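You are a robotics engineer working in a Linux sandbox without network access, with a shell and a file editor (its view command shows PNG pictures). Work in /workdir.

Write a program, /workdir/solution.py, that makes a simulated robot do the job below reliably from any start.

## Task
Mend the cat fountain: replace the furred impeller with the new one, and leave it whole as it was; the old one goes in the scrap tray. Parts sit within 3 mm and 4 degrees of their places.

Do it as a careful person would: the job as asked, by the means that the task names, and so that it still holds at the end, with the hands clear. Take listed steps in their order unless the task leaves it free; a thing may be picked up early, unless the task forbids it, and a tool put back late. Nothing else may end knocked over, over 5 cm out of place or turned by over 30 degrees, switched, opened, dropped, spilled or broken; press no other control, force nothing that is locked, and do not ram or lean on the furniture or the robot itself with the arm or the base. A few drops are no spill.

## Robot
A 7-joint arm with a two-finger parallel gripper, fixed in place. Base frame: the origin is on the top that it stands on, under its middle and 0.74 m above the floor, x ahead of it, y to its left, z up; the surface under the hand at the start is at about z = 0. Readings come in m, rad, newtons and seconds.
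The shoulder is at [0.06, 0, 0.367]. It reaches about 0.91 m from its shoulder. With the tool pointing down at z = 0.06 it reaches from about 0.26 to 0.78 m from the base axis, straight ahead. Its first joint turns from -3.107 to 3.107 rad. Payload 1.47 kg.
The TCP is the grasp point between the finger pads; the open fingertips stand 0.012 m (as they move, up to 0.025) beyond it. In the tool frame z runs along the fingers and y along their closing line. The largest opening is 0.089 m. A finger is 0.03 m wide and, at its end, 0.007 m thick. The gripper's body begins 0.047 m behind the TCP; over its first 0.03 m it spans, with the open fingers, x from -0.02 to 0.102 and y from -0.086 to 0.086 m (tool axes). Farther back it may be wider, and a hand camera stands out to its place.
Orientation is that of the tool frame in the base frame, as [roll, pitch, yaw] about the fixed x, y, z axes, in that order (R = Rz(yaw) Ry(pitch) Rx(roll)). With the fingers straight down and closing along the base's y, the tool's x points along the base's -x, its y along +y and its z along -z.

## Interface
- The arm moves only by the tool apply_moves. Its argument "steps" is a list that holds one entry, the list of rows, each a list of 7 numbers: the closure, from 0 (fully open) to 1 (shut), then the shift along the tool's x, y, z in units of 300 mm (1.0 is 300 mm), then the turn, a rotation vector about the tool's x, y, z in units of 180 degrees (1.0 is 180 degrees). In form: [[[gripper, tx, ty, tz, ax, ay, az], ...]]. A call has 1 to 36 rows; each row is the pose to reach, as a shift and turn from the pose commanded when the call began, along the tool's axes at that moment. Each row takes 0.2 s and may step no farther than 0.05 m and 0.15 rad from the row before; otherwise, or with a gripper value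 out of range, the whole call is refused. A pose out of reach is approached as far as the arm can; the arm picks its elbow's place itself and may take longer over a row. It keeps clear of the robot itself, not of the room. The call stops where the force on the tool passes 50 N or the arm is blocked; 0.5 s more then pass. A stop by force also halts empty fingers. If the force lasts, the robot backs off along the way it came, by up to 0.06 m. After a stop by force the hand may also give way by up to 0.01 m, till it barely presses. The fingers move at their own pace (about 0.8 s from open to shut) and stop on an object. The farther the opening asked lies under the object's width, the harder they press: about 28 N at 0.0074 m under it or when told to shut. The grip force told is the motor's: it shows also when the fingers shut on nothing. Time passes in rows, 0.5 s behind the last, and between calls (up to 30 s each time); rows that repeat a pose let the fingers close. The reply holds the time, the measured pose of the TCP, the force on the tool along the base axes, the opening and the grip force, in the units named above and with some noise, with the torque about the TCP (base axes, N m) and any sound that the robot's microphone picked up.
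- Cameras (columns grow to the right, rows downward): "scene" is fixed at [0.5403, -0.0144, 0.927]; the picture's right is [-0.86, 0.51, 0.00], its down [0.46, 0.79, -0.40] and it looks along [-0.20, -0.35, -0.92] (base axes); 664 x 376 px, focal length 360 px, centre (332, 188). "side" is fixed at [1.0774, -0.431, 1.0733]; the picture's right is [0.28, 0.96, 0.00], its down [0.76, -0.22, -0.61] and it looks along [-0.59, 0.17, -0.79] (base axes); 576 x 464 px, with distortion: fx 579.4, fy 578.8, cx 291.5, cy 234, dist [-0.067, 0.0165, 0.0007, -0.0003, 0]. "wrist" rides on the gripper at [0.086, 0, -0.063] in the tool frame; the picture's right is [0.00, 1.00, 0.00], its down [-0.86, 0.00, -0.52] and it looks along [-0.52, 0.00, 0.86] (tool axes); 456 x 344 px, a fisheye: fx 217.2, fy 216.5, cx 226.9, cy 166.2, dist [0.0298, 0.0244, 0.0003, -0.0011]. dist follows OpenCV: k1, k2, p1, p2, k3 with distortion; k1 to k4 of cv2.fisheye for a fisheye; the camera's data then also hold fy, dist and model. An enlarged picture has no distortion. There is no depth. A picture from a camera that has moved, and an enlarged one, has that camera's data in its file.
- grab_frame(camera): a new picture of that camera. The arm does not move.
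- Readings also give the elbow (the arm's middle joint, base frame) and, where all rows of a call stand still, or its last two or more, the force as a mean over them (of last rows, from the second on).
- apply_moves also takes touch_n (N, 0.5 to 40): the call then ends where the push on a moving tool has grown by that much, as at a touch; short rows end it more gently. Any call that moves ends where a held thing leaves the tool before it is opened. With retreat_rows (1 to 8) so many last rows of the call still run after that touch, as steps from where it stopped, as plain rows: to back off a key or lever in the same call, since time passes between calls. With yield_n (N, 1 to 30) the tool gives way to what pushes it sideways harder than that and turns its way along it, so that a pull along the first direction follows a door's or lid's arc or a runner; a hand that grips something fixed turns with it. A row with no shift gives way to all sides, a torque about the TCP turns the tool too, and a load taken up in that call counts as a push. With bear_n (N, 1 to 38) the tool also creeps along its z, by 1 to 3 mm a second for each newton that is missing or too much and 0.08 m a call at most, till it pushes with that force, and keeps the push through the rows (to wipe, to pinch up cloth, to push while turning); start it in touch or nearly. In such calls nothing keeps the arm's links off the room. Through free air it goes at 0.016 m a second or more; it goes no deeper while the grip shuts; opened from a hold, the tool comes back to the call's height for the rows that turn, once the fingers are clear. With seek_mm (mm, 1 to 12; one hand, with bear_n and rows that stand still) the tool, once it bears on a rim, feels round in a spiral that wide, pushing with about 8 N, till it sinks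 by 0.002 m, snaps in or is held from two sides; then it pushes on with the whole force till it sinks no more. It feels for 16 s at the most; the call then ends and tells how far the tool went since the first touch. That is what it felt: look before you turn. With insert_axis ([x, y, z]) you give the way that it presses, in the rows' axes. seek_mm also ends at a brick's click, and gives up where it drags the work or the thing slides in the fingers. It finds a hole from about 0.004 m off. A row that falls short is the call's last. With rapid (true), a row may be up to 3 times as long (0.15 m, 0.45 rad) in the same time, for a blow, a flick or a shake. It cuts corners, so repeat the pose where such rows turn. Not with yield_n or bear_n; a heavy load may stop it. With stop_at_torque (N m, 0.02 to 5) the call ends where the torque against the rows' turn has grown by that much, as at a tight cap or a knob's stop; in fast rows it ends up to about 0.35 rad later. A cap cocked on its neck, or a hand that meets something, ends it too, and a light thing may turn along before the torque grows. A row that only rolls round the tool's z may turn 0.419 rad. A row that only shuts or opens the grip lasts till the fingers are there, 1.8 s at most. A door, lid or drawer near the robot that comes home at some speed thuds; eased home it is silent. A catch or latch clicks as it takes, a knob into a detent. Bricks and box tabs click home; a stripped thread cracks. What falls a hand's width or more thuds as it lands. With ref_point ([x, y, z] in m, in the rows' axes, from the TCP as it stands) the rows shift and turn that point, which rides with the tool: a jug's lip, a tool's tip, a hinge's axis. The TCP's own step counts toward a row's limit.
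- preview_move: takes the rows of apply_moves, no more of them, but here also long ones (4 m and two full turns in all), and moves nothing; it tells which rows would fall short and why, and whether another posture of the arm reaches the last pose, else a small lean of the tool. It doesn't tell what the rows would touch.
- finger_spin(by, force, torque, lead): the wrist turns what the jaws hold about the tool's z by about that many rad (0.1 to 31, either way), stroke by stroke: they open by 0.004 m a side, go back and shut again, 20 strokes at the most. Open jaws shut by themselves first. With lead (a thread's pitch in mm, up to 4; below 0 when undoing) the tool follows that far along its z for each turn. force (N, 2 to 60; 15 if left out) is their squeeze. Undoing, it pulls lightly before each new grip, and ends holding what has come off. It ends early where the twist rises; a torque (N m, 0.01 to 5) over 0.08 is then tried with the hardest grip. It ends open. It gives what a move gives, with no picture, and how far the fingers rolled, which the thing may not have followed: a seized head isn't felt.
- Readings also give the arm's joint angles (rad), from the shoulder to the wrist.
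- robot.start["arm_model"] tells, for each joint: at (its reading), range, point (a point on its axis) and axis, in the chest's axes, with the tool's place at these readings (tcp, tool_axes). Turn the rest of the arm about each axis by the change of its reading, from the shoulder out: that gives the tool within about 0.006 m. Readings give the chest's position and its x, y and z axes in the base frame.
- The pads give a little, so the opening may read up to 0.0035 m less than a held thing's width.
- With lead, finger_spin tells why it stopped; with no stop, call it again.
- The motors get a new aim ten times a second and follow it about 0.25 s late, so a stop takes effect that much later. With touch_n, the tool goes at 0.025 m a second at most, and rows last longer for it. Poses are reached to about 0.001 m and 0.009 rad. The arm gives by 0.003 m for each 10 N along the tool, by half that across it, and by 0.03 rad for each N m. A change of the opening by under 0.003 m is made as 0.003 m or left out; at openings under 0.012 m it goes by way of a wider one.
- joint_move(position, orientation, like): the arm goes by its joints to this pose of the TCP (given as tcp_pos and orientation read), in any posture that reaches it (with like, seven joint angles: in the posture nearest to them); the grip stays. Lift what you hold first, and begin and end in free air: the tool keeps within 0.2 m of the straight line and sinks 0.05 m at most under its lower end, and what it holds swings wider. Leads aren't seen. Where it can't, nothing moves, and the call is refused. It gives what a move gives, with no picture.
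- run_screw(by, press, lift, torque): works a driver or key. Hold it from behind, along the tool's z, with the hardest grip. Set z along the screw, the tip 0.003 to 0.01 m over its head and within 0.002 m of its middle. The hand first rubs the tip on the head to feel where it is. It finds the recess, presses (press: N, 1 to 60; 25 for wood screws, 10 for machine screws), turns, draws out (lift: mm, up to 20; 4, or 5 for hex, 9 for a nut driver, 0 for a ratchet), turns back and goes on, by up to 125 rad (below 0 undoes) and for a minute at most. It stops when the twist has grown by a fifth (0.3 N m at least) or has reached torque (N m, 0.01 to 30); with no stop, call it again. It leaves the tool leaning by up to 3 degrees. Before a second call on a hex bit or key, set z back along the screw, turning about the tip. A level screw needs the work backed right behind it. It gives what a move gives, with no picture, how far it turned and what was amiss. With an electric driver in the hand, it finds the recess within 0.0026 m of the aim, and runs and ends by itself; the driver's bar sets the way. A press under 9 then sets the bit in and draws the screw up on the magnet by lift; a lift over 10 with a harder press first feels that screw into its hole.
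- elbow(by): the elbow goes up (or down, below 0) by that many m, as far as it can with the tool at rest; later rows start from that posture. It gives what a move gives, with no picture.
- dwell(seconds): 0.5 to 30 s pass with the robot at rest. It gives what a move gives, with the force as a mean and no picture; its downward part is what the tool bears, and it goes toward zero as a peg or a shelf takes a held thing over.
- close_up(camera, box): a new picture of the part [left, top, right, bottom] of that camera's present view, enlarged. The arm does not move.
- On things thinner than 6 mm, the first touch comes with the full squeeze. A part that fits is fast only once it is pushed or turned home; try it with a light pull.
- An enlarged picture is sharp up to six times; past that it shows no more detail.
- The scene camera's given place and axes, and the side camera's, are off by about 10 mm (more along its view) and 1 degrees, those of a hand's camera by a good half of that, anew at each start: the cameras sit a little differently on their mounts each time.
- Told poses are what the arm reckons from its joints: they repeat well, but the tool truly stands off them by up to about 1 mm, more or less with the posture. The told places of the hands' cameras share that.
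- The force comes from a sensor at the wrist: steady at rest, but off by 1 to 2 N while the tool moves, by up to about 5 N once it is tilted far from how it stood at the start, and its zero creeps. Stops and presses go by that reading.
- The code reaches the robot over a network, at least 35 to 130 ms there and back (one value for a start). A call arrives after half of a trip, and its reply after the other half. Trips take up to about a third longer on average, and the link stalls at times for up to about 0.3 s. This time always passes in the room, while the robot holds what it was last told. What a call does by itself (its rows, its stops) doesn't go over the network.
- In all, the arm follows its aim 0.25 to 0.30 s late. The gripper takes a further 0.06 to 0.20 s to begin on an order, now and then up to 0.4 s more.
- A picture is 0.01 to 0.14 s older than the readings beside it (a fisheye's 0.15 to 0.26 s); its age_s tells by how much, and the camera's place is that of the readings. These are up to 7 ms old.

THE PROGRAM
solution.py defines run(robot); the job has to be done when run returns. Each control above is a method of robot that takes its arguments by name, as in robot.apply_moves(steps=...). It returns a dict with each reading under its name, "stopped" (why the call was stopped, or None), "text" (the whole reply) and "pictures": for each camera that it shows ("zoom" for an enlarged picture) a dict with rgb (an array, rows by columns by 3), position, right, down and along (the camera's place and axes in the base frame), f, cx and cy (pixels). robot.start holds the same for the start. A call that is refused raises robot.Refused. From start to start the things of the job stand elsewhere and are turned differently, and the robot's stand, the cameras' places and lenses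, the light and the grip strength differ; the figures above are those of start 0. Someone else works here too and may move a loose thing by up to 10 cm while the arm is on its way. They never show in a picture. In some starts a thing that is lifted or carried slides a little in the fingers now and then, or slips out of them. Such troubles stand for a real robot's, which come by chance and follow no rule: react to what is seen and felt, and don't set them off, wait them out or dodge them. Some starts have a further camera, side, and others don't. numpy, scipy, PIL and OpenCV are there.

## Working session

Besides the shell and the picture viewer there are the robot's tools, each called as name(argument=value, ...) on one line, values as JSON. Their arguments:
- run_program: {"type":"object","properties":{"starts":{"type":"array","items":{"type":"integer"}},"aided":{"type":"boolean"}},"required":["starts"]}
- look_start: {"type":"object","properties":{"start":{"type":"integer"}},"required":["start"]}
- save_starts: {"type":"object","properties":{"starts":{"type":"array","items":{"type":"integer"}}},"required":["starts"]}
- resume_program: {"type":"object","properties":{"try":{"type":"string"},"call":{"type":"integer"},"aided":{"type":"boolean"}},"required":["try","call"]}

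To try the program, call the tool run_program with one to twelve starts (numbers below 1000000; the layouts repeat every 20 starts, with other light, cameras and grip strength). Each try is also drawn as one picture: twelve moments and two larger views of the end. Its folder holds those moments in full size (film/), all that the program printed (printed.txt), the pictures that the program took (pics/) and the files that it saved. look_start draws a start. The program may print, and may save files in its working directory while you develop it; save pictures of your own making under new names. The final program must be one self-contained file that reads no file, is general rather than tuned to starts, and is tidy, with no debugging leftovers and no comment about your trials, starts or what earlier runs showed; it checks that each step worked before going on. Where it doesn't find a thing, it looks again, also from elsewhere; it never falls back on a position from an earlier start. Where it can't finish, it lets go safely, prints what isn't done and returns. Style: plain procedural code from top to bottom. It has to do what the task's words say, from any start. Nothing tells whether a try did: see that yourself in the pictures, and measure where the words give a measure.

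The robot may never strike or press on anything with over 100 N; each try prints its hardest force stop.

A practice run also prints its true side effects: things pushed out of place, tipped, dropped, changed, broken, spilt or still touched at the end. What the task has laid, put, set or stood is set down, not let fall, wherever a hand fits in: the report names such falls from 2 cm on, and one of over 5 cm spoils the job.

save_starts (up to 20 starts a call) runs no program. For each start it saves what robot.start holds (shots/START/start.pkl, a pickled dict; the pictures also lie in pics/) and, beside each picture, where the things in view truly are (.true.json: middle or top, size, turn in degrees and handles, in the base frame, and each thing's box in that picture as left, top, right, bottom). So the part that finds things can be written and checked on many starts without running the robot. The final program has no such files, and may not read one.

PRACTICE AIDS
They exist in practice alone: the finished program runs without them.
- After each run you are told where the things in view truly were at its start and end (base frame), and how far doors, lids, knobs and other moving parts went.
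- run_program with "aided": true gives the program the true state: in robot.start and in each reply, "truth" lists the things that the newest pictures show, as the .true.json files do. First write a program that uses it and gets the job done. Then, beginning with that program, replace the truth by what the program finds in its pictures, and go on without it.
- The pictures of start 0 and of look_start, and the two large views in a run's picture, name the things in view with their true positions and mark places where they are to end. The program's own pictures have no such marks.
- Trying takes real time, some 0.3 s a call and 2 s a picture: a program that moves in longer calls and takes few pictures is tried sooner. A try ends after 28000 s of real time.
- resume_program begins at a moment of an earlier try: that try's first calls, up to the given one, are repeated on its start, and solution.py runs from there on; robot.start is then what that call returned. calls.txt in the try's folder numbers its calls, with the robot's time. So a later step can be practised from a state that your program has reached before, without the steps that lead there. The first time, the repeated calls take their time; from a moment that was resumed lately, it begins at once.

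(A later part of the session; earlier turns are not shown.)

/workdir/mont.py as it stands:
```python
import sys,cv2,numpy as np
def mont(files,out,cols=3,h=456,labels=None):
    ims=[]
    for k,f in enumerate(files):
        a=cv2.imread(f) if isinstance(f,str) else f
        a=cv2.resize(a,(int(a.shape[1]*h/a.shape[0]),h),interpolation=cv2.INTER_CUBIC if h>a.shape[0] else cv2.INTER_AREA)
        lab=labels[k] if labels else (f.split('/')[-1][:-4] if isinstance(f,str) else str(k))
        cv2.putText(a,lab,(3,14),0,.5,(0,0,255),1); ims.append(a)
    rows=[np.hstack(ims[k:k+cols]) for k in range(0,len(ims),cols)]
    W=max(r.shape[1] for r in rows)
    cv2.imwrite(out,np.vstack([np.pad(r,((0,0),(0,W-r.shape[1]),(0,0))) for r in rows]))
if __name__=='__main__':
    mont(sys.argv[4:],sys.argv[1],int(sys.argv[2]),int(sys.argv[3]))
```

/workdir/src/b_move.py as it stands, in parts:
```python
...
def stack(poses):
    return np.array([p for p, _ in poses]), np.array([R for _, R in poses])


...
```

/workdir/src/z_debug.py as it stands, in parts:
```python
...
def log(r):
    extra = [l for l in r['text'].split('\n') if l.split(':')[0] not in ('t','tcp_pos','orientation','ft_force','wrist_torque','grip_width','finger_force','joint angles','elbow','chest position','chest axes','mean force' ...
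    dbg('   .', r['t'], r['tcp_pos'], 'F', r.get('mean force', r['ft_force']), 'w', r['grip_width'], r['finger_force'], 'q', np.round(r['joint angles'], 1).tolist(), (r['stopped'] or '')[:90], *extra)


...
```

```bash
cd /workdir && ls runs/010_start21/pics | tail -5; ls runs/010_start26/pics | tail -5; cat info.txt | head -40
```

```text
418_wrist.png
419_scene.json
419_scene.png
420_side.json
420_side.png
350_wrist.png
351_scene.json
351_scene.png
352_side.json
352_side.png
0 (376, 664, 3) True {"position": [0.5403, -0.0144, 0.927], "right": [-0.8618, 0.5072, 0.0], "down": [0.4644, 0.789, -0.4023], "along": [-0.2041, -0.3467, -0.9155], "f": 360.2, "cx": 332.0, "cy": 188.0, "age_s": 0.11}
1 (376, 664, 3) True {"position": [0.6292, -0.2104, 0.9536], "right": [-0.3398, 0.9405, 0.0], "down": [0.8971, 0.3241, -0.3003], "along": [-0.2824, -0.102, -0.9539], "f": 429.6, "cx": 332.0, "cy": 188.0, "age_s": 0.016}
2 (376, 664, 3) True {"position": [0.4136, -0.5479, 0.9613], "right": [0.44, 0.898, 0.0], "down": [0.8494, -0.4161, -0.3247], "along": [-0.2915, 0.1428, -0.9458], "f": 516.5, "cx": 332.0, "cy": 188.0, "age_s": 0.025}
3 (376, 664, 3) True {"position": [0.4368, 0.038, 0.9627], "right": [-0.9978, 0.0667, 0.0], "down": [0.0634, 0.9492, -0.3082], "along": [-0.0206, -0.3075, -0.9513], "f": 491.5, "cx": 332.0, "cy": 188.0, "age_s": 0.117}
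4 (376, 664, 3) True {"position": [0.3611, -0.1132, 0.939], "right": [0.7794, -0.6265, 0.0], "down": [-0.6018, -0.7486, -0.2782], "along": [0.1743, 0.2168, -0.9605], "f": 453.3, "cx": 332.0, "cy": 188.0, "age_s": 0.032}
5 (376, 664, 3) True {"position": [0.3557, -0.5809, 0.9577], "right": [0.6931, 0.7208, 0.0], "down": [0.6909, -0.6643, -0.2852], "along": [-0.2056, 0.1977, -0.9585], "f": 419.3, "cx": 332.0, "cy": 188.0, "age_s": 0.083}
6 (376, 664, 3) True {"position": [0.523, -0.0762, 0.9436], "right": [-0.667, 0.745, 0.0], "down": [0.7139, 0.6392, -0.2859], "along": [-0.213, -0.1907, -0.9583], "f": 436.9, "cx": 332.0, "cy": 188.0, "age_s": 0.093}
7 (376, 664, 3) True {"position": [0.2716, 0.6216, 0.9854], "right": [-0.999, 0.0438, 0.0], "down": [0.0421, 0.9603, -0.2757], "along": [-0.0121, -0.2755, -0.9612], "f": 372.2, "cx": 332.0, "cy": 188.0, "age_s": 0.027}
8 (376, 664, 3) True {"position": [0.358, -0.5769, 0.9349], "right": [0.5378, 0.843, 0.0], "down": [0.796, -0.5079, -0.3292], "along": [-0.2776, 0.1771, -0.9442], "f": 386.6, "cx": 332.0, "cy": 188.0, "age_s": 0.109}
9 (376, 664, 3) True {"position": [0.3813, -0.3284, 0.951], "right": [-0.7285, 0.685, 0.0], "down": [0.6716, 0.7143, -0.1969], "along": [-0.1349, -0.1434, -0.9804], "f": 516.5, "cx": 332.0, "cy": 188.0, "age_s": 0.082}
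10 (376, 664, 3) True {"position": [0.783, -0.1046, 0.9154], "right": [-0.3972, 0.9177, 0.0], "down": [0.8507, 0.3682, -0.3751], "along": [-0.3443, -0.149, -0.927], "f": 379.9, "cx": 332.0, "cy": 188.0, "age_s": 0.024}
11 (376, 664, 3) True {"position": [0.5385, -0.0608, 0.9457], "right": [-0.6983, 0.7158, 0.0], "down": [0.6828, 0.6662, -0.3], "along": [-0.2148, -0.2095, -0.9539], "f": 516.5, "cx": 332.0, "cy": 188.0, "age_s": 0.076}
12 (376, 664, 3) True {"position": [0.4642, -0.4637, 0.9324], "right": [0.0929, 0.9957, 0.0], "down": [0.968, -0.0903, -0.2343], "along": [-0.2333, 0.0218, -0.9722], "f": 485.1, "cx": 332.0, "cy": 188.0, "age_s": 0.094}
13 (376, 664, 3) True {"position": [0.9027, -0.26, 1.301], "right": [0.1128, 0.9936, 0.0], "down": [0.9337, -0.106, -0.3419], "along": [-0.3397, 0.0386, -0.9397], "f": 516.5, "cx": 332.0, "cy": 188.0, "age_s": 0.074}
14 (376, 664, 3) True {"position": [0.5989, 0.3453, 0.9723], "right": [0.4291, 0.9033, 0.0], "down": [0.8517, -0.4046, -0.333], "along": [-0.3008, 0.1429, -0.9429], "f": 454.9, "cx": 332.0, "cy": 188.0, "age_s": 0.018}
15 (376, 664, 3) True {"position": [0.322, -0.3839, 1.0005], "right": [0.8394, -0.5435, 0.0], "down": [-0.5278, -0.8151, -0.239], "along": [0.1299, 0.2006, -0.971], "f": 428.6, "cx": 332.0, "cy": 188.0, "age_s": 0.092}
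16 (376, 664, 3) True {"position": [0.4534, -0.2769, 1.0348], "right": [-0.694, 0.72, 0.0], "down": [0.7, 0.6747, -0.2339], "along": [-0.1684, -0.1623, -0.9723], "f": 391.9, "cx": 332.0, "cy": 188.0, "age_s": 0.039}
17 (376, 664, 3) True {"position": [0.4073, -0.7666, 0.9458], "right": [0.7268, 0.6868, 0.0], "down": [0.6317, -0.6685, -0.3925], "along": [-0.2696, 0.2853, -0.9198], "f": 488.2, "cx": 332.0, "cy": 188.0, "age_s": 0.06}
18 (376, 664, 3) True {"position": [0.5479, -0.0787, 0.9949], "right": [-0.7261, 0.6876, 0.0], "down": [0.6683, 0.7057, -0.2354], "along": [-0.1619, -0.1709, -0.9719], "f": 515.9, "cx": 332.0, "cy": 188.0, "age_s": 0.046}
19 (376, 664, 3) True {"position": [0.5667, 0.1136, 1.0058], "right": [-0.958, 0.2866, 0.0], "down": [0.2861, 0.9563, -0.0604], "along": [-0.0173, -0.0578, -0.9982], "f": 448.7, "cx": 332.0, "cy": 188.0, "age_s": 0.086}
0
    fountain basin [0.496, -0.318, 0.036] [0.176, 0.176, 0.072] 74.0
    new impeller [0.636, -0.213, 0.014] [0.022, 0.022, 0.027] 44.0
    drinking dish [0.496, -0.318, 0.079] [0.18, 0.18, 0.026] 74.0
    flower spout [0.496, -0.318, 0.108] [0.047, 0.047, 0.031] 74.0
    scrap tray inside [0.226, -0.113, 0.004] [0.1, 0.07] -45.0
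    cat fountain leaflet [0.297, -0.47, 0.133] [0.42, 0.193, 0.265] 132.0
    cedar ring [0.057, -0.226, 0.008] [0.042, 0.042, 0.015] -136.0
1
    fountain basin [0.462, -0.353, 0.036] [0.176, 0.176, 0.072] 130.0
    new impeller [0.581, -0.535, 0.014] [0.022, 0.022, 0.027] 120.0
    drinking dish [0.462, -0.353, 0.079] [0.18, 0.18, 0.026] 130.0
    flower spout [0.462, -0.353, 0.108] [0.047, 0.047, 0.031] 130.0
    scrap tray inside [0.191, -0.219, 0.004] [0.1, 0.07] -45.0
    cat fountain leaflet [0.187, -0.553, 0.133] [0.42, 0.193, 0.265] 133.0
    scrap tray [0.191, -0.219, 0.011] [0.11, 0.08, 0.022] 135.0
    cedar ring [0.021, -0.332, 0.008] [0.042, 0.042, 0.015] -136.0
    jade cutting [0.375, -0.149, 0.094] [0.125, 0.128, 0.189] -27.0
2
    fountain basin [0.173, -0.491, 0.036] [0.176, 0.176, 0.072] 59.0
```

```bash
cd /workdir && ls runs/010_start21/pics | tail -16 | tr '\n' ' '; grep -n "spout" runs/010_start21/log.txt | cut -c1-200; python3 - <<'P'
import pickle,cv2,numpy as np
from mont import mont
def load(f):
    out=[]
    with open(f,'rb') as h:
        while True:
            try: s=pickle.load(h)
            except EOFError: break
            s['pic']['rgb']=cv2.imdecode(s['pic']['rgb'],1); out.append(s)
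    return out
S=load('runs/010_start21/shots.pkl'); T=load('runs/010_start26/shots.pkl')
ims=[s['pic']['rgb'][...,::-1].copy() for s in S[-7:-2]]+[s['pic']['rgb'][...,::-1].copy() for s in T[-4:-1]]
mont(ims,'v1.png',4,300,labels=[f"{s['tag']} {s['t']}" for s in S[-7:-2]+T[-4:-1]])
for s in S[-7:]: print(s['tag'],s['t'],s['truth']['spout'])
P
```

```text
398_wrist.json 398_wrist.png 402_wrist.json 402_wrist.png 403_zoom.json 403_zoom.png 416_wrist.json 416_wrist.png 417_zoom.json 417_zoom.png 418_wrist.json 418_wrist.png 419_scene.json 419_scene.png 420_side.json 420_side.png 27:[39.1] plan spout cost 0.53 lean 0.0 [ 0.56 -0.22  0.  ]
38:[52.4] INHAND spout off mm [0.2 0.7 0.4] tilt 0 yaw -0.1 w 0.046
43:[57.9] INHAND spout off mm [-1.4  0.   0.7] tilt 0 yaw -0.1 w 0.046
50:[66.7] SET spout height over seat 0.0007
54:   CHANGED 70.6 spout [0.559, -0.22, 0.036] -150.0 -> [0.56, -0.221, 0.016] -150.0 0
55:[70.6] DONE spout [0.56, -0.221, 0.016] -150.0 0 wanted [ 0.56 -0.22  0.  ]
379:[428.8] plan spout cost 0.12 lean 0.0 [ 0.458 -0.353  0.092]
395:[449.0] INHAND spout off mm [ -9.2 -62.4  16.8] tilt 65 yaw 10.9 w 0.0344
396:[449.0] LOST {'name': 'flower spout', 'centre': [0.513, -0.179, 0.019], 'size': [0.047, 0.047, 0.031], 'yaw': -139.0, 'tilt': 65, 'foot_top_z': [-0.013, 0.051]}
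locate 434.5 {'name': 'flower spout', 'centre': [0.56, -0.221, 0.016], 'size': [0.047, 0.047, 0.031], 'yaw': -150.0, 'tilt': 0, 'foot_top_z': [0.0, 0.031]}
locate 434.5 {'name': 'flower spout', 'centre': [0.56, -0.221, 0.016], 'size': [0.047, 0.047, 0.031], 'yaw': -150.0, 'tilt': 0, 'foot_top_z': [0.0, 0.031]}
hand 449.0 {'name': 'flower spout', 'centre': [0.513, -0.179, 0.019], 'size': [0.047, 0.047, 0.031], 'yaw': -139.0, 'tilt': 65, 'foot_top_z': [-0.013, 0.051]}
hand 449.0 {'name': 'flower spout', 'centre': [0.513, -0.179, 0.019], 'size': [0.047, 0.047, 0.031], 'yaw': -139.0, 'tilt': 65, 'foot_top_z': [-0.013, 0.051]}
 449.0 {'name': 'flower spout', 'centre': [0.513, -0.179, 0.019], 'size': [0.047, 0.047, 0.031], 'yaw': -139.0, 'tilt': 65, 'foot_top_z': [-0.013, 0.051]}
 449.0 {'name': 'flower spout', 'centre': [0.513, -0.179, 0.019], 'size': [0.047, 0.047, 0.031], 'yaw': -139.0, 'tilt': 65, 'foot_top_z': [-0.013, 0.051]}
 449.0 {'name': 'flower spout', 'centre': [0.513, -0.179, 0.019], 'size': [0.047, 0.047, 0.031], 'yaw': -139.0, 'tilt': 65, 'foot_top_z': [-0.013, 0.051]}
```

View /workdir/v1.png

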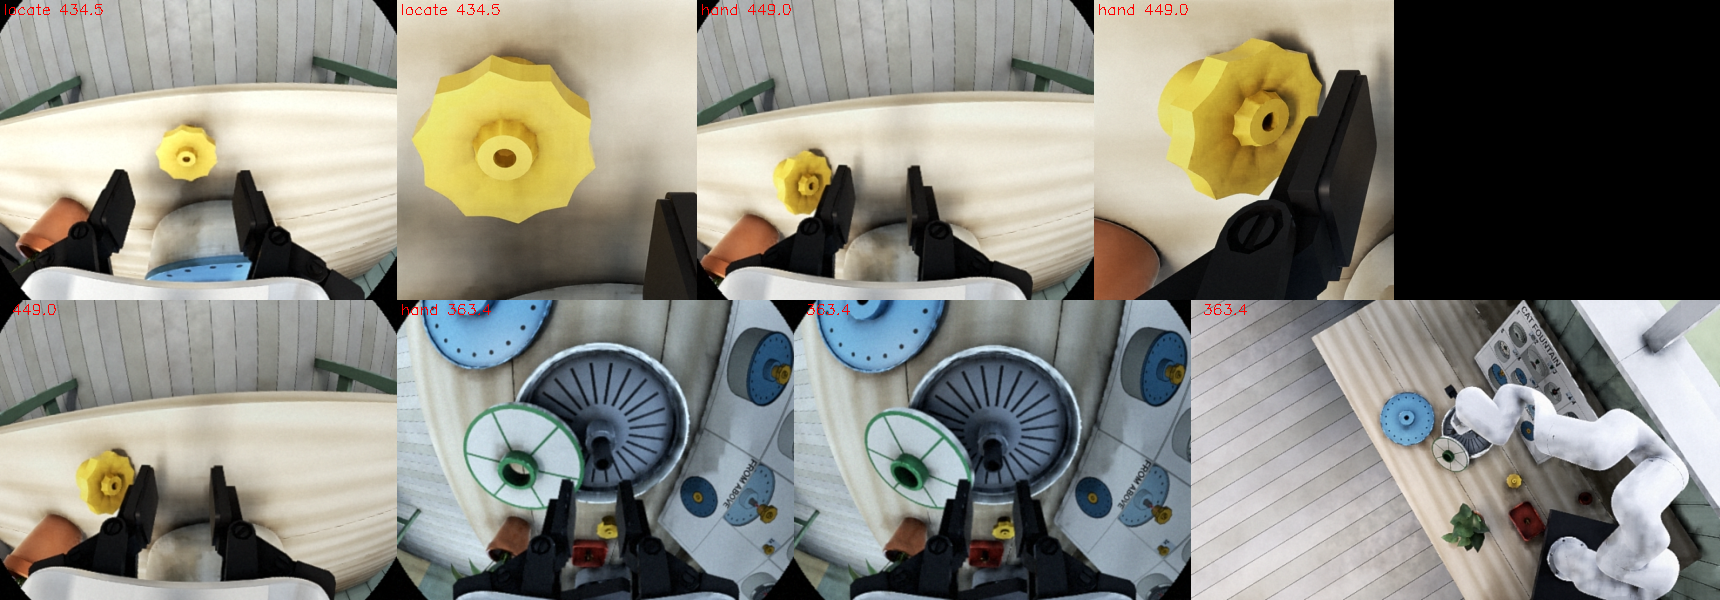

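```bash
cd /workdir && cat > data.py <<'P'
import pickle,cv2,numpy as np
def load(f):
    if not f.endswith('.pkl'): f=f'/workdir/runs/{f}/shots.pkl'
    out=[]
    with open(f,'rb') as h:
        while True:
            try: s=pickle.load(h)
            except EOFError: break
            if 'pic' in s: s['pic']['rgb']=cv2.imdecode(s['pic']['rgb'],1)
            out.append(s)
    return out
def bgr(s): return (s['pic'] if 'pic' in s else s)['rgb'][...,::-1].copy()
P
python3 - <<'P'
from data import *
from mont import mont
S=load('010_start34')
print([(k,s['tag'],s['name'],s['pic']['rgb'].shape[0]) for k,s in enumerate(S)][10:])
print({k:v for k,v in S[2]['pic'].items() if k!='rgb'}); print({k:v for k,v in S[13]['pic'].items() if k!='rgb'});print({k:v for k,v in S[0]['pic'].items() if k!='rgb'})
Z=[(k,s) for k,s in enumerate(S) if s['pic']['rgb'].shape[:2]==(456,456) or (s['name'] and s['pic']['rgb'].shape[0]!=344)]
Z=[z for z in Z if z[1]['name']!='spout'][:15]
mont([bgr(s) for k,s in Z],'v1.png',5,340,labels=[f"{k} {s['tag']} {s['name']}" for k,s in Z])
P
```

```text
[(10, 'calib', None, 344), (11, 'calib', None, 344), (12, 'locate', 'spout', 344), (13, 'locate', 'spout', 456), (14, 'hand', 'spout', 344), (15, 'hand', 'spout', 456), (16, 'hand', 'spout', 344), (17, 'hand', 'spout', 456), (18, 'done', 'spout', 344), (19, 'done', 'spout', 456), (20, 'locate', 'dish', 344), (21, 'hand', 'dish', 344), (22, 'hand', 'dish', 344), (23, 'done', 'dish', 344), (24, 'locate', 'filter', 344), (25, 'hand', 'filter', 344), (26, 'hand', 'filter', 344), (27, 'done', 'filter', 344), (28, 'locate', 'carrier', 344), (29, 'hand', 'carrier', 344), (30, 'hand', 'carrier', 344), (31, 'done', 'carrier', 344), (32, 'locate', 'cover', 344), (33, 'locate', 'cover', 456), (34, 'hand', 'cover', 344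), (35, 'hand', 'cover', 456), (36, 'hand', 'cover', 344), (37, 'hand', 'cover', 456), (38, 'hand', 'cover', 344), (39, 'hand', 'cover', 456), (40, 'done', 'cover', 344), (41, 'done', 'cover', 456), (42, 'locate', 'old impeller', 344), (43, 'locate', 'old impeller', 456), (44, 'hand', 'old impeller', 344), (45, 'hand', 'old impeller', 456), (46, 'hand', 'old impeller', 344), (47, 'hand', 'old impeller', 456), (48, 'done', 'old impeller', 344), (49, 'done', 'old impeller', 456), (50, 'locate', 'new impeller', 344), (51, 'locate', 'new impeller', 456), (52, 'hand', 'new impeller', 344), (53, 'hand', 'new impeller', 456), (54, 'hand', 'new impeller', 344), (55, 'hand', 'new impeller', 456), (56, 'done', 'new impeller', 344), (57, 'done', 'new impeller', 456), (58, 'locate', 'cover', 344), (59, 'locate', 'cover', 456), (60, 'hand', 'cover', 344), (61, 'hand', 'cover', 456), (62, 'hand', 'cover', 344), (63, 'hand', 'cover', 456), (64, 'done', 'cover', 344), (65, 'done', 'cover', 456), (66, 'locate', 'carrier', 344), (67, 'hand', 'carrier', 344), (68, 'hand', 'carrier', 344), (69, 'done', 'carrier', 344), (70, 'locate', 'filter', 344), (71, 'hand', 'filter', 344), (72, 'hand', 'filter', 344), (73, 'done', 'filter', 344), (74, 'locate', 'dish', 344), (75, 'hand', 'dish', 344), (76, 'hand', 'dish', 344), (77, 'done', 'dish', 344), (78, 'locate', 'spout', 344), (79, 'locate', 'spout', 456), (80, 'hand', 'spout', 344), (81, 'hand', 'spout', 456), (82, 'hand', 'spout', 344), (83, 'hand', 'spout', 456), (84, 'done', 'spout', 344), (85, 'done', 'spout', 456), (86, '', None, 344), (87, '', None, 376)]
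{'position': array([0.5967, 0.2761, 0.5105]), 'right': array([ 0.4599, -0.888 ,  0.0031]), 'down': array([-0.879 , -0.4548,  0.1428]), 'along': array([-0.1254, -0.0684, -0.9897]), 'f': 217.2, 'cx': 226.9, 'cy': 166.2, 'fy': 216.5, 'dist': array([ 0.0298,  0.0244,  0.0003, -0.0011]), 'model': 'fisheye', 'age_s': 0.221}
{'position': array([0.3836, 0.4272, 0.2354]), 'right': array([ 0.874 , -0.486 ,  0.0065]), 'down': array([-0.4189, -0.7463,  0.5172]), 'along': array([-0.2465, -0.4547, -0.8558]), 'f': 843.4, 'cx': 225.9, 'cy': 184.5, 'age_s': 0.218}
{'position': array([0.5396, 0.4332, 0.9461]), 'right': array([0.162 , 0.9868, 0.    ]), 'down': array([ 0.9587, -0.1573, -0.2371]), 'along': array([-0.2339,  0.0384, -0.9715]), 'f': 441.5, 'cx': 332.0, 'cy': 188.0, 'age_s': 0.026}
```

View /workdir/v1.png

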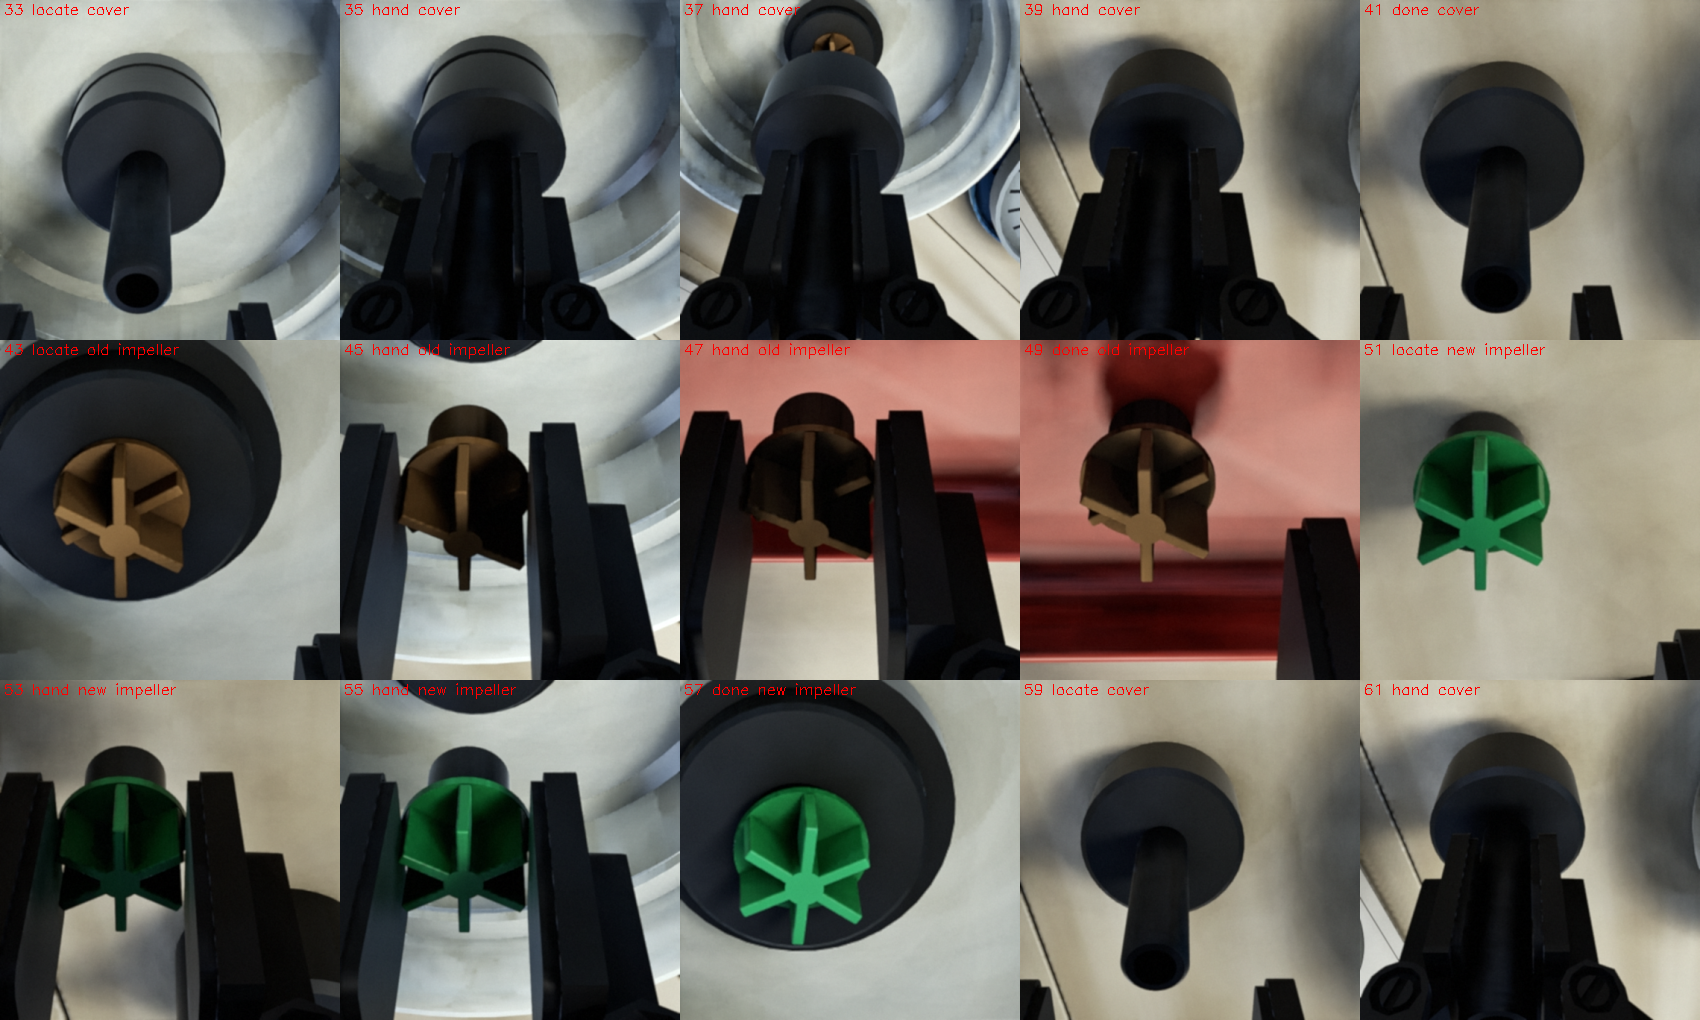

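```bash
cd /workdir && python3 - <<'P'
from data import *
from mont import mont
S=load('010_start21')
def pick(tag,name,n=0,zoom=False):
    return [s for s in S if s['tag']==tag and s['name']==name and (('dist' in s['pic'])!=zoom)][n]
L=[pick('locate','dish'),pick('locate','filter'),pick('locate','carrier'),pick('hand','dish',1),pick('hand','filter',1),pick('hand','carrier',1),pick('locate','old impeller'),pick('done','carrier',0),pick('hand','spout',0,True)]
mont([bgr(s) for s in L],'v1.png',3,440,labels=[f"{s['tag']} {s['name']}" for s in L])
P
```

```text
(no output)
```

View /workdir/v1.png

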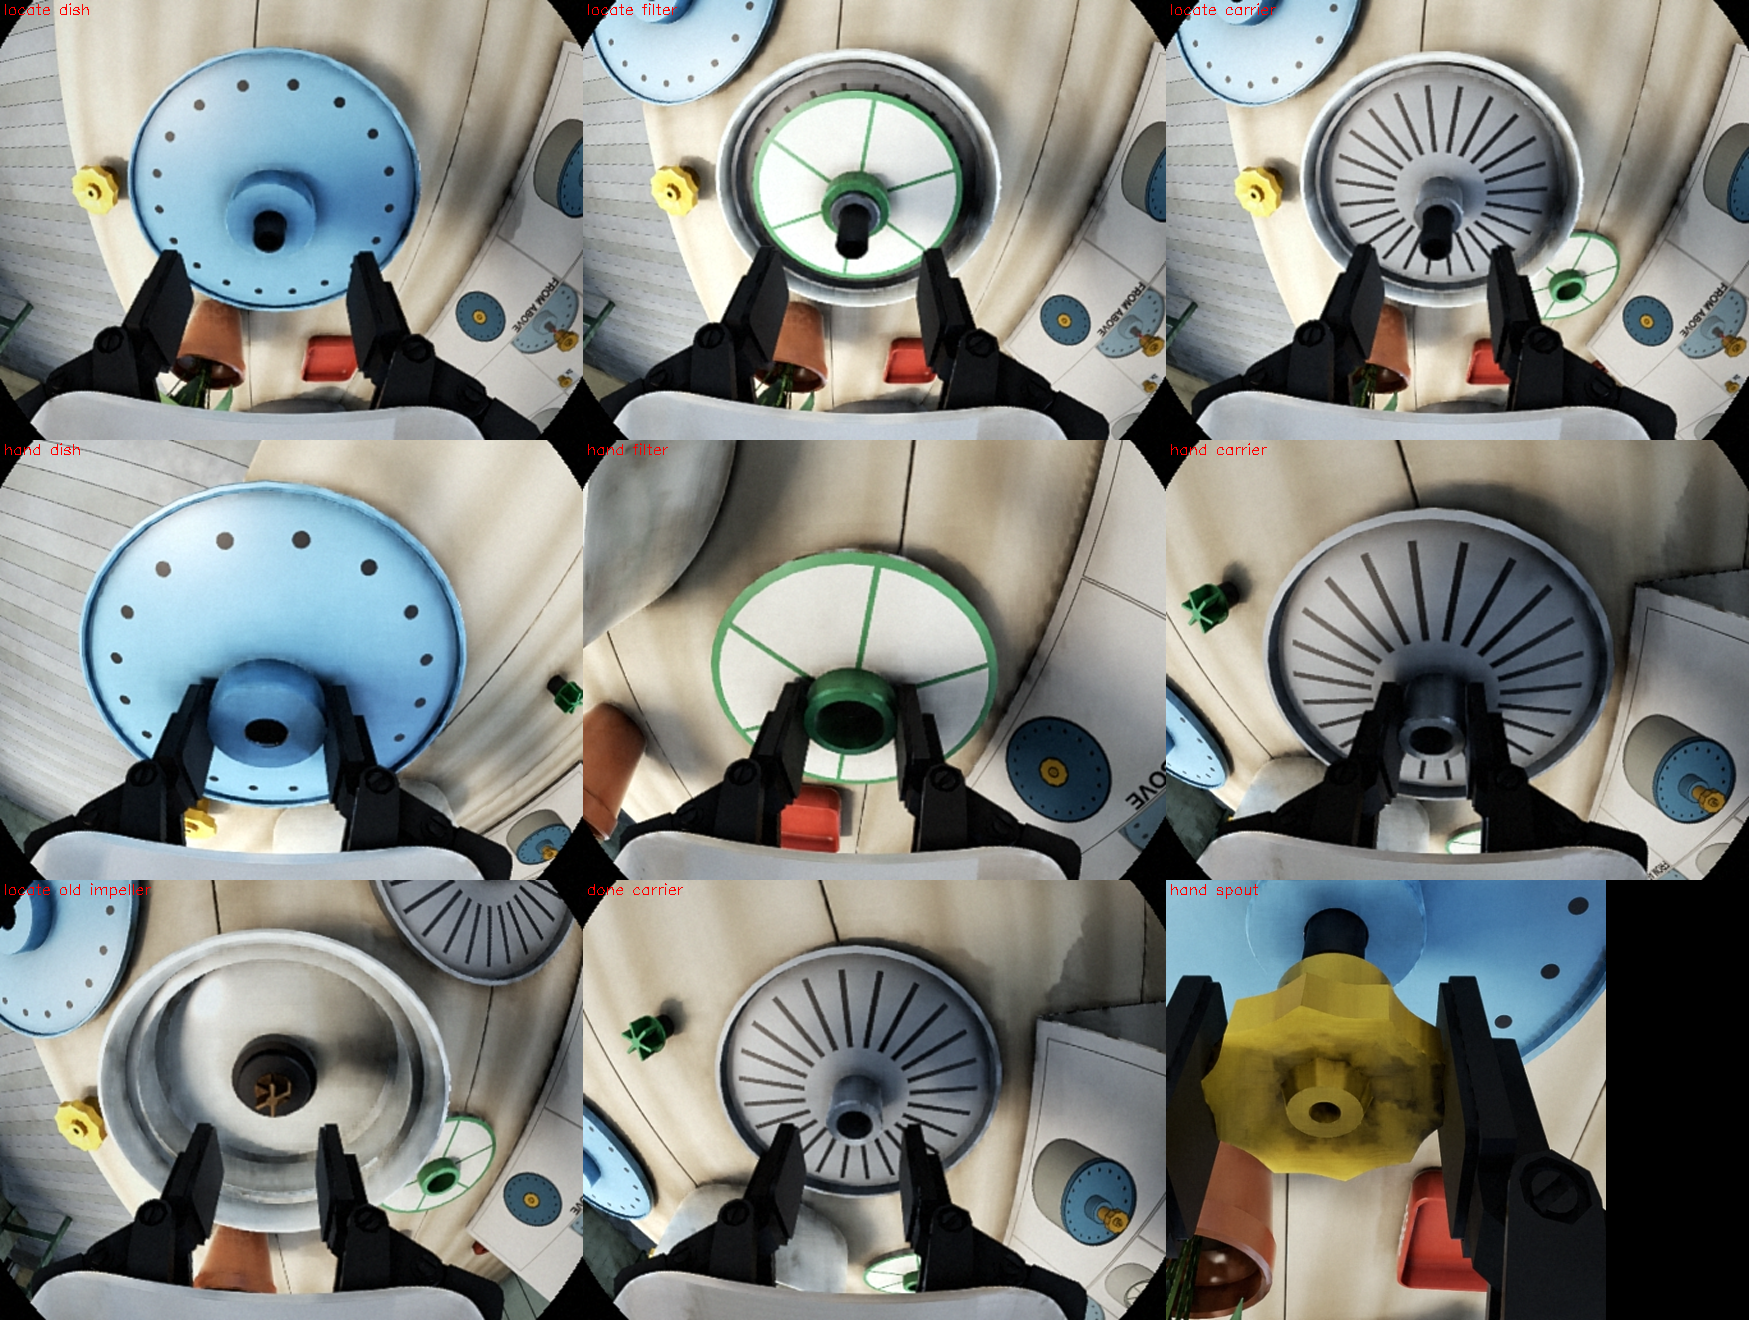

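```bash
mkdir -p /workdir/fin && cd /workdir/fin && cat > a_head.py <<'P'
"""Mend the cat fountain: take it apart, swap the impeller, put it together again."""
import cv2
import numpy as np
from scipy import ndimage
from scipy.spatial.transform import Rotation

# The parts, in metres. seat: height of the foot in the whole fountain; width: where the fingers
# take it; tip: height of the fingertips over the foot; fold: its turning symmetry;
# tint: weights of log red, green and blue that make it stand out.
PARTS = {
    'spout': dict(seat=0.092, height=0.031, radius=0.0235, width=0.0465, tip=0.008, fold=9, tint=(0, 1, -1.2)),
    'dish': dict(seat=0.066, height=0.026, radius=0.090, width=0.049, tip=0.0125, fold=18, tint=(-1, 0.5, 1)),
    'filter': dict(seat=0.053, height=0.022, radius=0.066, width=0.039, tip=0.0105, fold=6, tint=(-1.2, 1.2, -0.2)),
    'carrier': dict(seat=0.050, height=0.030, radius=0.081, width=0.027, tip=0.010, fold=24, tint=(-0.8, -0.4, 0.2)),
    'cover': dict(seat=0.019, height=0.089, radius=0.026, width=0.016, tip=0.042, fold=0, tint=(-0.3, -0.3, 0)),
    'old impeller': dict(seat=0.014, height=0.027, radius=0.011, width=0.022, tip=0.015, fold=2, tint=(1, 0, -1.4)),
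    'new impeller': dict(seat=0.014, height=0.027, radius=0.011, width=0.022, tip=0.015, fold=6, tint=(-1, 0.6, 0)),
    'pump': dict(seat=0.0, height=0.026, radius=0.026, fold=0, tint=(-0.3, -0.3, 0)),
    'tray': dict(height=0.022, radius=0.068, fold=2, tint=(0.8, -1, 0)),
}
BASIN_RADIUS, BASIN_HEIGHT, RISER_TOP = 0.088, 0.072, 0.108
TRAY_INSIDE, TRAY_FLOOR = np.array([0.100, 0.070]), 0.004

OPENING = 0.0887
SHOULDER = np.array([0.06, 0.0, 0.367])
UP = np.array([0.0, 0.0, 1.0])
CELL = 0.01
GRID_LOW = np.array([-0.8, -1.0, 0.0])
GRID_SHAPE = (180, 200, 30)

arm = {}      # the robot, its commanded pose and grip, and its last reply
world = {}    # what is known of the bench and of the wrist camera's mount
where = {}    # name -> (foot position, rotation), for the things that are not in the hand


class Stuck(Exception):
    """A step cannot be finished."""


# ---------------------------------------------------------------- geometry

def rot(vector):
    return Rotation.from_rotvec(vector).as_matrix()


def rot_z(angle):
    return rot(np.multiply.outer(angle, UP))


def wrap(angle, period=2 * np.pi):
    return (angle + period / 2) % period - period / 2


def heading(R):
    return np.arctan2(R[..., 1, 0], R[..., 0, 0])


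def bearing(p):
    """Direction of a place as seen from the arm's first joint."""
    return np.arctan2(p[..., 1] - SHOULDER[1], p[..., 0] - SHOULDER[0])


def tool_down(yaw, lean=0.0):
    """Fingers down, camera towards yaw; lean swings the fingertips to the camera's side."""
    return rot_z(yaw) @ rot([0.0, -lean, 0.0]) @ np.diag([1.0, -1.0, -1.0])


def fingertip(width):
    """How far the fingertips stand beyond the TCP at this opening."""
    return np.sqrt(0.055 ** 2 - (width / 2 - 0.0089) ** 2) - 0.030


P
cat > c_shapes.py <<'P'
# ---------------------------------------------------------------- shapes

def arc(radius, z, start=0.0, end=2 * np.pi, count=49):
    angles = np.linspace(start, end, count)
    return np.stack([radius * np.cos(angles), radius * np.sin(angles), np.full(count, z)], axis=1)


def drum(*rims):
    """The convex body between some (radius, height) rims."""
    return np.vstack([arc(radius, z)[:-1] for radius, z in rims])


def block(xs, ys, zs):
    return np.array([(x, y, z) for x in xs for y in ys for z in zs])


def repeat(shade, piece, fold, turn=0.0):
    return [(shade, piece @ rot_z(turn + k * 2 * np.pi / fold).T) for k in range(fold)]


def impeller_shape(stem, vanes):
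    return [(stem, drum((G['stem_r'], 0.0), (G['stem_r'], G['disc0']))), (2, drum((G['disc_r'], G['disc0']), (G['disc_r'], G['disc1']))),
            (2, drum((G['ihub'], 0.015), (G['ihub'], G['itop']))),
            *[(2, block((0, G['vane_r']), (-G['vane_t'], G['vane_t']), (G['disc1'], top)) @ rot_z(k * np.pi / 3).T)
              for k, top in enumerate(vanes)]]


G = dict(stem_r=.0068, disc0=.0125, disc1=.0145, disc_r=.011, ihub=.003, itop=.027, vane_r=.0108, vane_t=.0008, broken=.019,
         s_stem=.013, s0=.016, s1=.023, s_tip=.0238, s_val=.0215, s_noz=.007, s_a=0.,
         d_r=.09, d_z0=.006, d_z1=.014, d_floor=.010, d_hr=.074, d_h=.0028, d_hub=.025, d_bore=.009, d_a=0., d_top=.026,
         f_r=.066, f_z=.008, f_in=.061, f_sp=.001, f_hub=.02, f_top=.022, f_a=0., f_z0=.007,
         c_r=.081, c_z=.01, c_floor=.003, c_s0=.032, c_s1=.07, c_w=.0012, c_a=0., c_hub=.0135, c_top=.03, c_bore=.009,
         k_r=.026, k_z=.026, k_r2=.0245, k_z2=.028, k_ris=.008, k_top=.089,
         p_r=.026, p_z0=.004, p_z1=.019, p_r2=.022, p_z2=.026)


def shapes():
    """Each thing as convex pieces from the foot up: (shade, corners). Higher shades have more of its tint."""
    g = type('g', (), G)
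    petal = np.vstack([arc(r, z, a, a, 1) for z in (g.s0, g.s1) for r, a in
                       ((0, 0), (g.s_val, -np.pi / 9), (g.s_tip, 0), (g.s_val, np.pi / 9))])
    pad = np.vstack([arc(g.f_in, g.f_z, g.f_sp / g.f_in, np.pi / 3 - g.f_sp / g.f_in, 9), arc(2 * g.f_sp, g.f_z, np.pi / 6, np.pi / 6, 1)])
    return {
        'spout': [(1, drum((g.s_stem, 0), (g.s_stem, g.s0))), *repeat(1, petal, 9, g.s_a), (1, drum((g.s_noz, g.s1), (g.s_noz, 0.031)))],
        'dish': [(1, drum((g.d_r, g.d_z0), (g.d_r, g.d_z1))), *repeat(0, arc(g.d_h, g.d_floor, count=13) + [g.d_hr, 0, 0], 18, g.d_a),
                 (1, drum((g.d_hub, g.d_floor), (g.d_hub, g.d_top)))],
        'filter': [(1, drum((g.f_r, g.f_z))), *repeat(0, pad, 6, g.f_a), (1, drum((g.f_hub, g.f_z), (g.f_hub, g.f_top)))],
        'carrier': [(1, drum((g.c_r, 0), (g.c_r, g.c_z))), *repeat(2, block((g.c_s0, g.c_s1), (-g.c_w, g.c_w), (g.c_floor,)), 24, g.c_a),
                    (1, drum((g.c_hub, g.c_floor), (g.c_hub, g.c_top)))],
        'cover': [(1, drum((g.k_r, 0), (g.k_r, g.k_z), (g.k_r2, g.k_z2))), (1, drum((g.k_ris, g.k_z2), (g.k_ris, g.k_top)))],
        'old impeller': impeller_shape(2, (g.itop, g.itop, g.broken) * 2),
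        'new impeller': impeller_shape(1, (g.itop,) * 6),
        'pump': [(1, drum((g.p_r, g.p_z0), (g.p_r, g.p_z1))), (1, drum((g.p_r2, g.p_z1), (g.p_r2, g.p_z2)))],
        'tray': [(1, block((-0.055, 0.055), (-0.04, 0.04), (0, 0.022)))],
    }


SHAPES = shapes()


def hand_shape(width):
    """The fingers and their links as convex pieces in tool axes, drawn a little too large."""
    half, end = width / 2, fingertip(width)
    pieces = [block((-0.0165, 0.0165), (half - 0.001, half + 0.009), (end + 0.001, end - 0.05)),
              block((-0.0165, 0.0165), (half, half + 0.016), (end - 0.019, end - 0.05)),
              np.vstack([block((-0.02, 0.02), (half + 0.002, half + 0.026), (end - 0.036, end - 0.05)),
                         block((-0.02, 0.02), (0.004, 0.03), (-0.085,))]),
              np.vstack([block((-0.018, 0.018), (half + 0.02, half + 0.046), (end - 0.056, end - 0.07)),
                         block((-0.018, 0.018), (0.03, 0.05), (-0.10,))])]
    return [piece * [1, side, 1] for piece in pieces for side in (-1, 1)] + [block((-0.04, 0.04), (-0.055, 0.055), (-0.062, -0.09))]


P
cat > d_see.py <<'P'
# ---------------------------------------------------------------- seeing

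def camera_pose(view, mount=None):
    """Place and axes (right, down, along) of a view's camera, with the wrist camera's mount put right."""
    axes = np.array([view['right'], view['down'], view['along']]).T
    if not view['on hand']:
        return view['position'], axes
    mount = world['mount'] if mount is None else mount
    return view['position'] + axes @ mount[:3], axes @ rot(mount[3:])


def project(view, points, mount=None):
    position, axes = camera_pose(view, mount)
    c = (points - position) @ axes
    out = np.hypot(c[..., 0], c[..., 1]) + 1e-9
    k = np.append(view.get('dist', []), np.zeros(5))
    if view.get('model') == 'fisheye':
        angle = np.minimum(np.arctan2(out, c[..., 2]), 1.6)
        radius = angle * np.polyval([k[3], k[2], k[1], k[0], 1], angle ** 2)
    else:
        slope = np.minimum(out / np.maximum(c[..., 2], 1e-6), 1.8)
        radius = slope * np.polyval([k[4], k[1], k[0], 1], slope ** 2)
    return c[..., :2] * (radius / out)[..., None] * [view['f'], view.get('fy', view['f'])] + [view['cx'], view['cy']]


def sample(image, pixels, order=1):
    return ndimage.map_coordinates(image, [pixels[..., 1], pixels[..., 0]], order=order, mode='constant')


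def paint(canvas, corners, value):
    cv2.fillConvexPoly(canvas, cv2.convexHull(np.round(corners * 16).astype(np.int32)), value, shift=4)


def make_view(picture, tool=None, width=OPENING):
    """A picture with its colours as logarithms and a mask of what the hand leaves open."""
    view = dict(picture, log=np.log(picture['rgb'].astype(np.float32) + 20), tints={})
    view['on hand'] = tool is not None
    view['open'] = np.zeros(picture['rgb'].shape[:2], np.uint8)
    view['open'][2:-2, 2:-2] = 1
    if view.get('model') == 'fisheye':
        rows, columns = np.indices(view['open'].shape)
        view['open'][np.hypot(columns - view['cx'], rows - view['cy']) > 1.1 * view['f']] = 0
    if tool is not None:
        for piece in hand_shape(width):
            shares = np.linspace(0, 1, 4)[:, None, None, None]
            edges = (piece[:, None] * shares + piece * (1 - shares)).reshape(-1, 3)
            paint(view['open'], project(view, tool[0] + edges @ tool[1].T), 0)
    return view


def tinted(view, name, blur):
    """The picture in the tint of a thing."""
    key = name, round(blur * 2) / 2
    if key not in view['tints']:
        view['tints'][key] = ndimage.gaussian_filter(view['log'] @ np.float32(PARTS[name]['tint']), max(key[1], 0.5))
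    return view['tints'][key]


def outline(view, name, pose, count=300):
    """Points on the edges that a thing shows in a view, and picture directions towards less of its tint."""
    pieces = SHAPES[name]
    cuts = np.cumsum([len(corners) for _, corners in pieces])[:-1]
    local = np.vstack([corners for _, corners in pieces])
    pixels = project(view, pose[0] + local @ pose[1].T)
    low, zoom = pixels.min(axis=0), 480 / max(np.ptp(pixels, axis=0).max(), 1)
    drawn = (pixels - low) * zoom + 10
    layers = list(zip(pieces, np.split(drawn, cuts)))
    from_above = (camera_pose(view)[0] - pose[0]) @ pose[1][:, 2] > PARTS[name]['height'] / 2
    canvas, sides = np.zeros((500, 500), np.uint8), []
    for (shade, corners), flat in layers if from_above else layers[::-1]:
        paint(canvas, flat, shade)
        hull = cv2.convexHull(flat.astype(np.float32), returnPoints=False).ravel()
        both = np.hstack([corners, flat])[hull]
        sides.append(np.stack([both, np.roll(both, -1, axis=0)], axis=1))
    sides = np.concatenate(sides)
    along = sides[:, 1] - sides[:, 0]
    lengths = np.linalg.norm(along[:, 3:], axis=1) + 1e-9
    marks = (np.arange(2 * count) + 0.5) * lengths.sum() / (2 * count)
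    side = np.searchsorted(np.cumsum(lengths), marks)
    spots = sides[side, 1] - along[side] * ((np.cumsum(lengths)[side] - marks) / lengths[side])[:, None]
    normals = along[side, :2:-1] * [1, -1] / lengths[side, None]
    inner, outer = (sample(canvas, spots[:, 3:] + away * normals, 0).astype(int) for away in (-1.8, 1.8))
    shown = (inner != outer) & (sample(view['open'], (spots[:, 3:] - 10) / zoom + low, 0) > 0)
    return spots[shown, :3], (normals * np.sign(inner - outer)[:, None])[shown], shown.sum() / max((inner != outer).sum(), 1)


def pixel_size(view, place):
    """Metres to a pixel, at a place."""
    return np.linalg.norm(place - view['position']) / view['f']


def find_edges(view, name, pixels, normals, reach):
    """For each outline point, how far out the nearest fitting edge lies (pixels), and how clear it is (0 to 1)."""
    step = max(reach / 8, 0.5)
    image = tinted(view, name, step)
    offsets = np.arange(-11, 12) * step
    profile = sample(image, pixels[:, None] + offsets[:, None] * normals[:, None])
    drop = profile[:, :-2] - profile[:, 2:]
    peak = (drop[:, 1:-1] >= drop[:, :-2]) & (drop[:, 1:-1] > drop[:, 2:])
    worth = np.sqrt(np.maximum(drop[:, 1:-1], 0)) * peak * np.exp(-0.5 * (offsets[2:-2] / reach) ** 2)
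    best = worth.argmax(axis=1) + 1
    before, top, after = (drop[np.arange(len(best)), best + k] for k in (-1, 0, 1))
    offset = offsets[best + 1] + step * np.clip(0.5 * (after - before) / np.maximum(2 * top - before - after, 1e-6), -1, 1)
    found, across = pixels + offset[:, None] * normals, normals[:, ::-1] * [step, -step]
    askew = sample(image, found + across) - sample(image, found - across)
    clear = np.clip(top / 0.1 - 0.2, 0, 1) * (worth.max(axis=1) > 0) * (np.abs(askew) < 0.7 * top)
    return offset, clear * sample(view['open'], found, 0)


def nudged(pose, change, axes, name):
    """A pose shifted, and turned about the thing's middle, along the given axes."""
    middle = pose[0] + pose[1][:, 2] * PARTS[name]['height'] / 2
    turn = rot(axes @ change[3:6])
    return middle + axes @ change[:3] + turn @ (pose[0] - middle), turn @ pose[1]


def fit(name, views, guess, spread, axes=np.eye(3), reach=0.006, mount_spread=0.0):
    """Lay a thing's outline on the edges in some views. Gives its pose and the share of the outline that fits.

    spread: how far the guess may be off, in shift and turn along the axes. reach: how far to look for edges at first.
    """
    spread = np.maximum(np.concatenate([spread, [1.0], np.repeat([0.006, 0.01], 3) * mount_spread]), 1e-6)
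    free = np.flatnonzero(spread > 1e-6)
    change, support = np.zeros(13), 0.0

    def place(view, local, x):
        p, R = nudged(guess, x, axes, name)
        return project(view, p + local @ R.T, world['mount'] + x[7:])

    for narrow in (1, 1, 0.6, 0.6, 0.35, 0.2, 0.1, 0, 0):
        normal, pull, fitting = np.diag(spread[free] ** -2.0), -change[free] / spread[free] ** 2, []
        for view in views:
            local, normals, shown = outline(view, name, nudged(guess, change, axes, name))
            if len(local) < 12:
                continue
            pixels = place(view, local, change)
            span = max(narrow * reach / pixel_size(view, guess[0]), 2.0)
            offset, clear = find_edges(view, name, pixels + change[6] * normals, normals, span)
            slopes = np.stack([np.sum((place(view, local, change + 1e-5 * np.eye(13)[k]) - pixels) * normals, axis=1) / 1e-5
                               + (k == 6) for k in free], axis=1)
            weight = clear / (1 + (offset / (0.4 * span)) ** 2) * 400 * shown / len(local) / span ** 2
            normal += slopes.T @ (slopes * weight[:, None])
            pull += slopes.T @ (weight * offset)
            fitting.append((np.mean(clear * (np.abs(offset) < 1.2)), shown))
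        if not fitting:
            break
        change[free] += np.linalg.solve(normal, pull)
        share, shown = np.transpose(fitting)
        support = share @ shown / max(shown.sum(), 0.4)
    world['mount'] = world['mount'] + change[7:]
    world['bias'] = change[6]  #DEBUG
    return nudged(guess, change, axes, name), support


P
cd /workdir && cat > vis.py <<'P'
import os
_ns=globals()
for _f in os.environ.get('VIS','a_head c_shapes d_see').split():
    exec(compile(open(f'/workdir/fin/{_f}.py').read(),f'/workdir/fin/{_f}.py','exec'),_ns)
from data import *
from mont import mont
world['mount']=np.zeros(6)
def V(s): return make_view(s['pic'], s['tool'] if s['pic']['position'][2]<.85 else None, s['w'])
def tpose(s,name):
    t=s['truth'][{'pump':'basin','tray':'scrap tray'}.get(name,name)]; h=.072 if name=='pump' else PARTS[name]['height']
    return np.array(t['centre'])-UP*h/2, rot_z(np.radians(t['yaw']))
def overlay(view,name,pose,scale=None,crop=True,mask=True,size=456):
    X,N,_=outline(view,name,pose); px=project(view,pose[0]+X@pose[1].T)
    im=view['rgb'][...,::-1].copy()
    if crop and len(px):
        c=(px.min(0)+px.max(0))/2; h=np.ptp(px,axis=0).max()*.6+4
    else: c=np.array(im.shape[1::-1])/2; h=im.shape[1]/2
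    k=size/(2*h); M=np.array([[k,0,size/2-k*c[0]],[0,k,size/2-k*c[1]]])
    o=cv2.warpAffine(im,M,(size,size),flags=cv2.INTER_CUBIC)
    o=(255*(o/255.)**.7).astype(np.uint8)
    if mask:
        m=cv2.warpAffine(view['open']*255,M,(size,size))>127
        cv2.drawContours(o,cv2.findContours(m.astype(np.uint8),cv2.RETR_LIST,cv2.CHAIN_APPROX_NONE)[0],-1,(255,255,0),1)
    if len(px):
        off,cl=find_edges(view,name,px,N,2.0)
        for q,g in zip(px@M[:,:2].T+M[:,2],(np.abs(off)<1.2)&(cl>.5)):
            cv2.circle(o,tuple(int(round(v*16)) for v in q),14,(255,0,255) if g else (0,0,255),-1,cv2.LINE_AA,4)
    return o
P
cat > e.py <<'P'
from vis import *
import time
S=load('010_start21')
C=[s for s in S if s['tag']=='calib']
g=tpose(C[0],'dish'); t=time.time()
ims=[]
for k in range(3):
    vs=[V(s) for s in C]
    g,sup=fit('dish',vs,g,[.01,.01,.001,0,0,.1],reach=.012,mount_spread=1)
    print(g[0].round(4),np.degrees(heading(g[1])),sup,world['mount'].round(4),time.time()-t)
print(tpose(C[0],'dish')[0],C[0]['truth']['dish'])
ims=[overlay(v,'dish',g) for v in vs[::2]]+[overlay(vs[3],'dish',g,crop=False)]
def pick(tag,name,n=0,zoom=False):
    return [s for s in S if s['tag']==tag and s['name']==name and (('dist' in s['pic'])!=zoom)][n]
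for s in (pick('hand','dish',1),pick('hand','cover',1),pick('hand','carrier',1)): ims.append(overlay(V(s),s['name'],tpose(s,s['name']),crop=False))
mont(ims,'v1.png',3,456)
P
python3 e.py
```

```text
[ 0.4628 -0.3509  0.0658] 129.80401163544786 0.7821101397275925 [ 0.0074  0.0054 -0.0053 -0.0026  0.0124  0.0053] 0.13249921798706055
[ 0.4628 -0.3509  0.0658] 129.78142001659162 0.7990989983081818 [ 0.0074  0.0055 -0.0054 -0.0022  0.0127  0.0056] 0.26122450828552246
[ 0.4628 -0.3509  0.0658] 129.7726875686825 0.7975944727659225 [ 0.0073  0.0055 -0.0054 -0.0022  0.0128  0.0057] 0.37488532066345215
[ 0.462 -0.353  0.066] {'name': 'drinking dish', 'centre': [0.462, -0.353, 0.079], 'size': [0.18, 0.18, 0.026], 'yaw': 130.0, 'tilt': 0, 'foot_top_z': [0.066, 0.092]}
```

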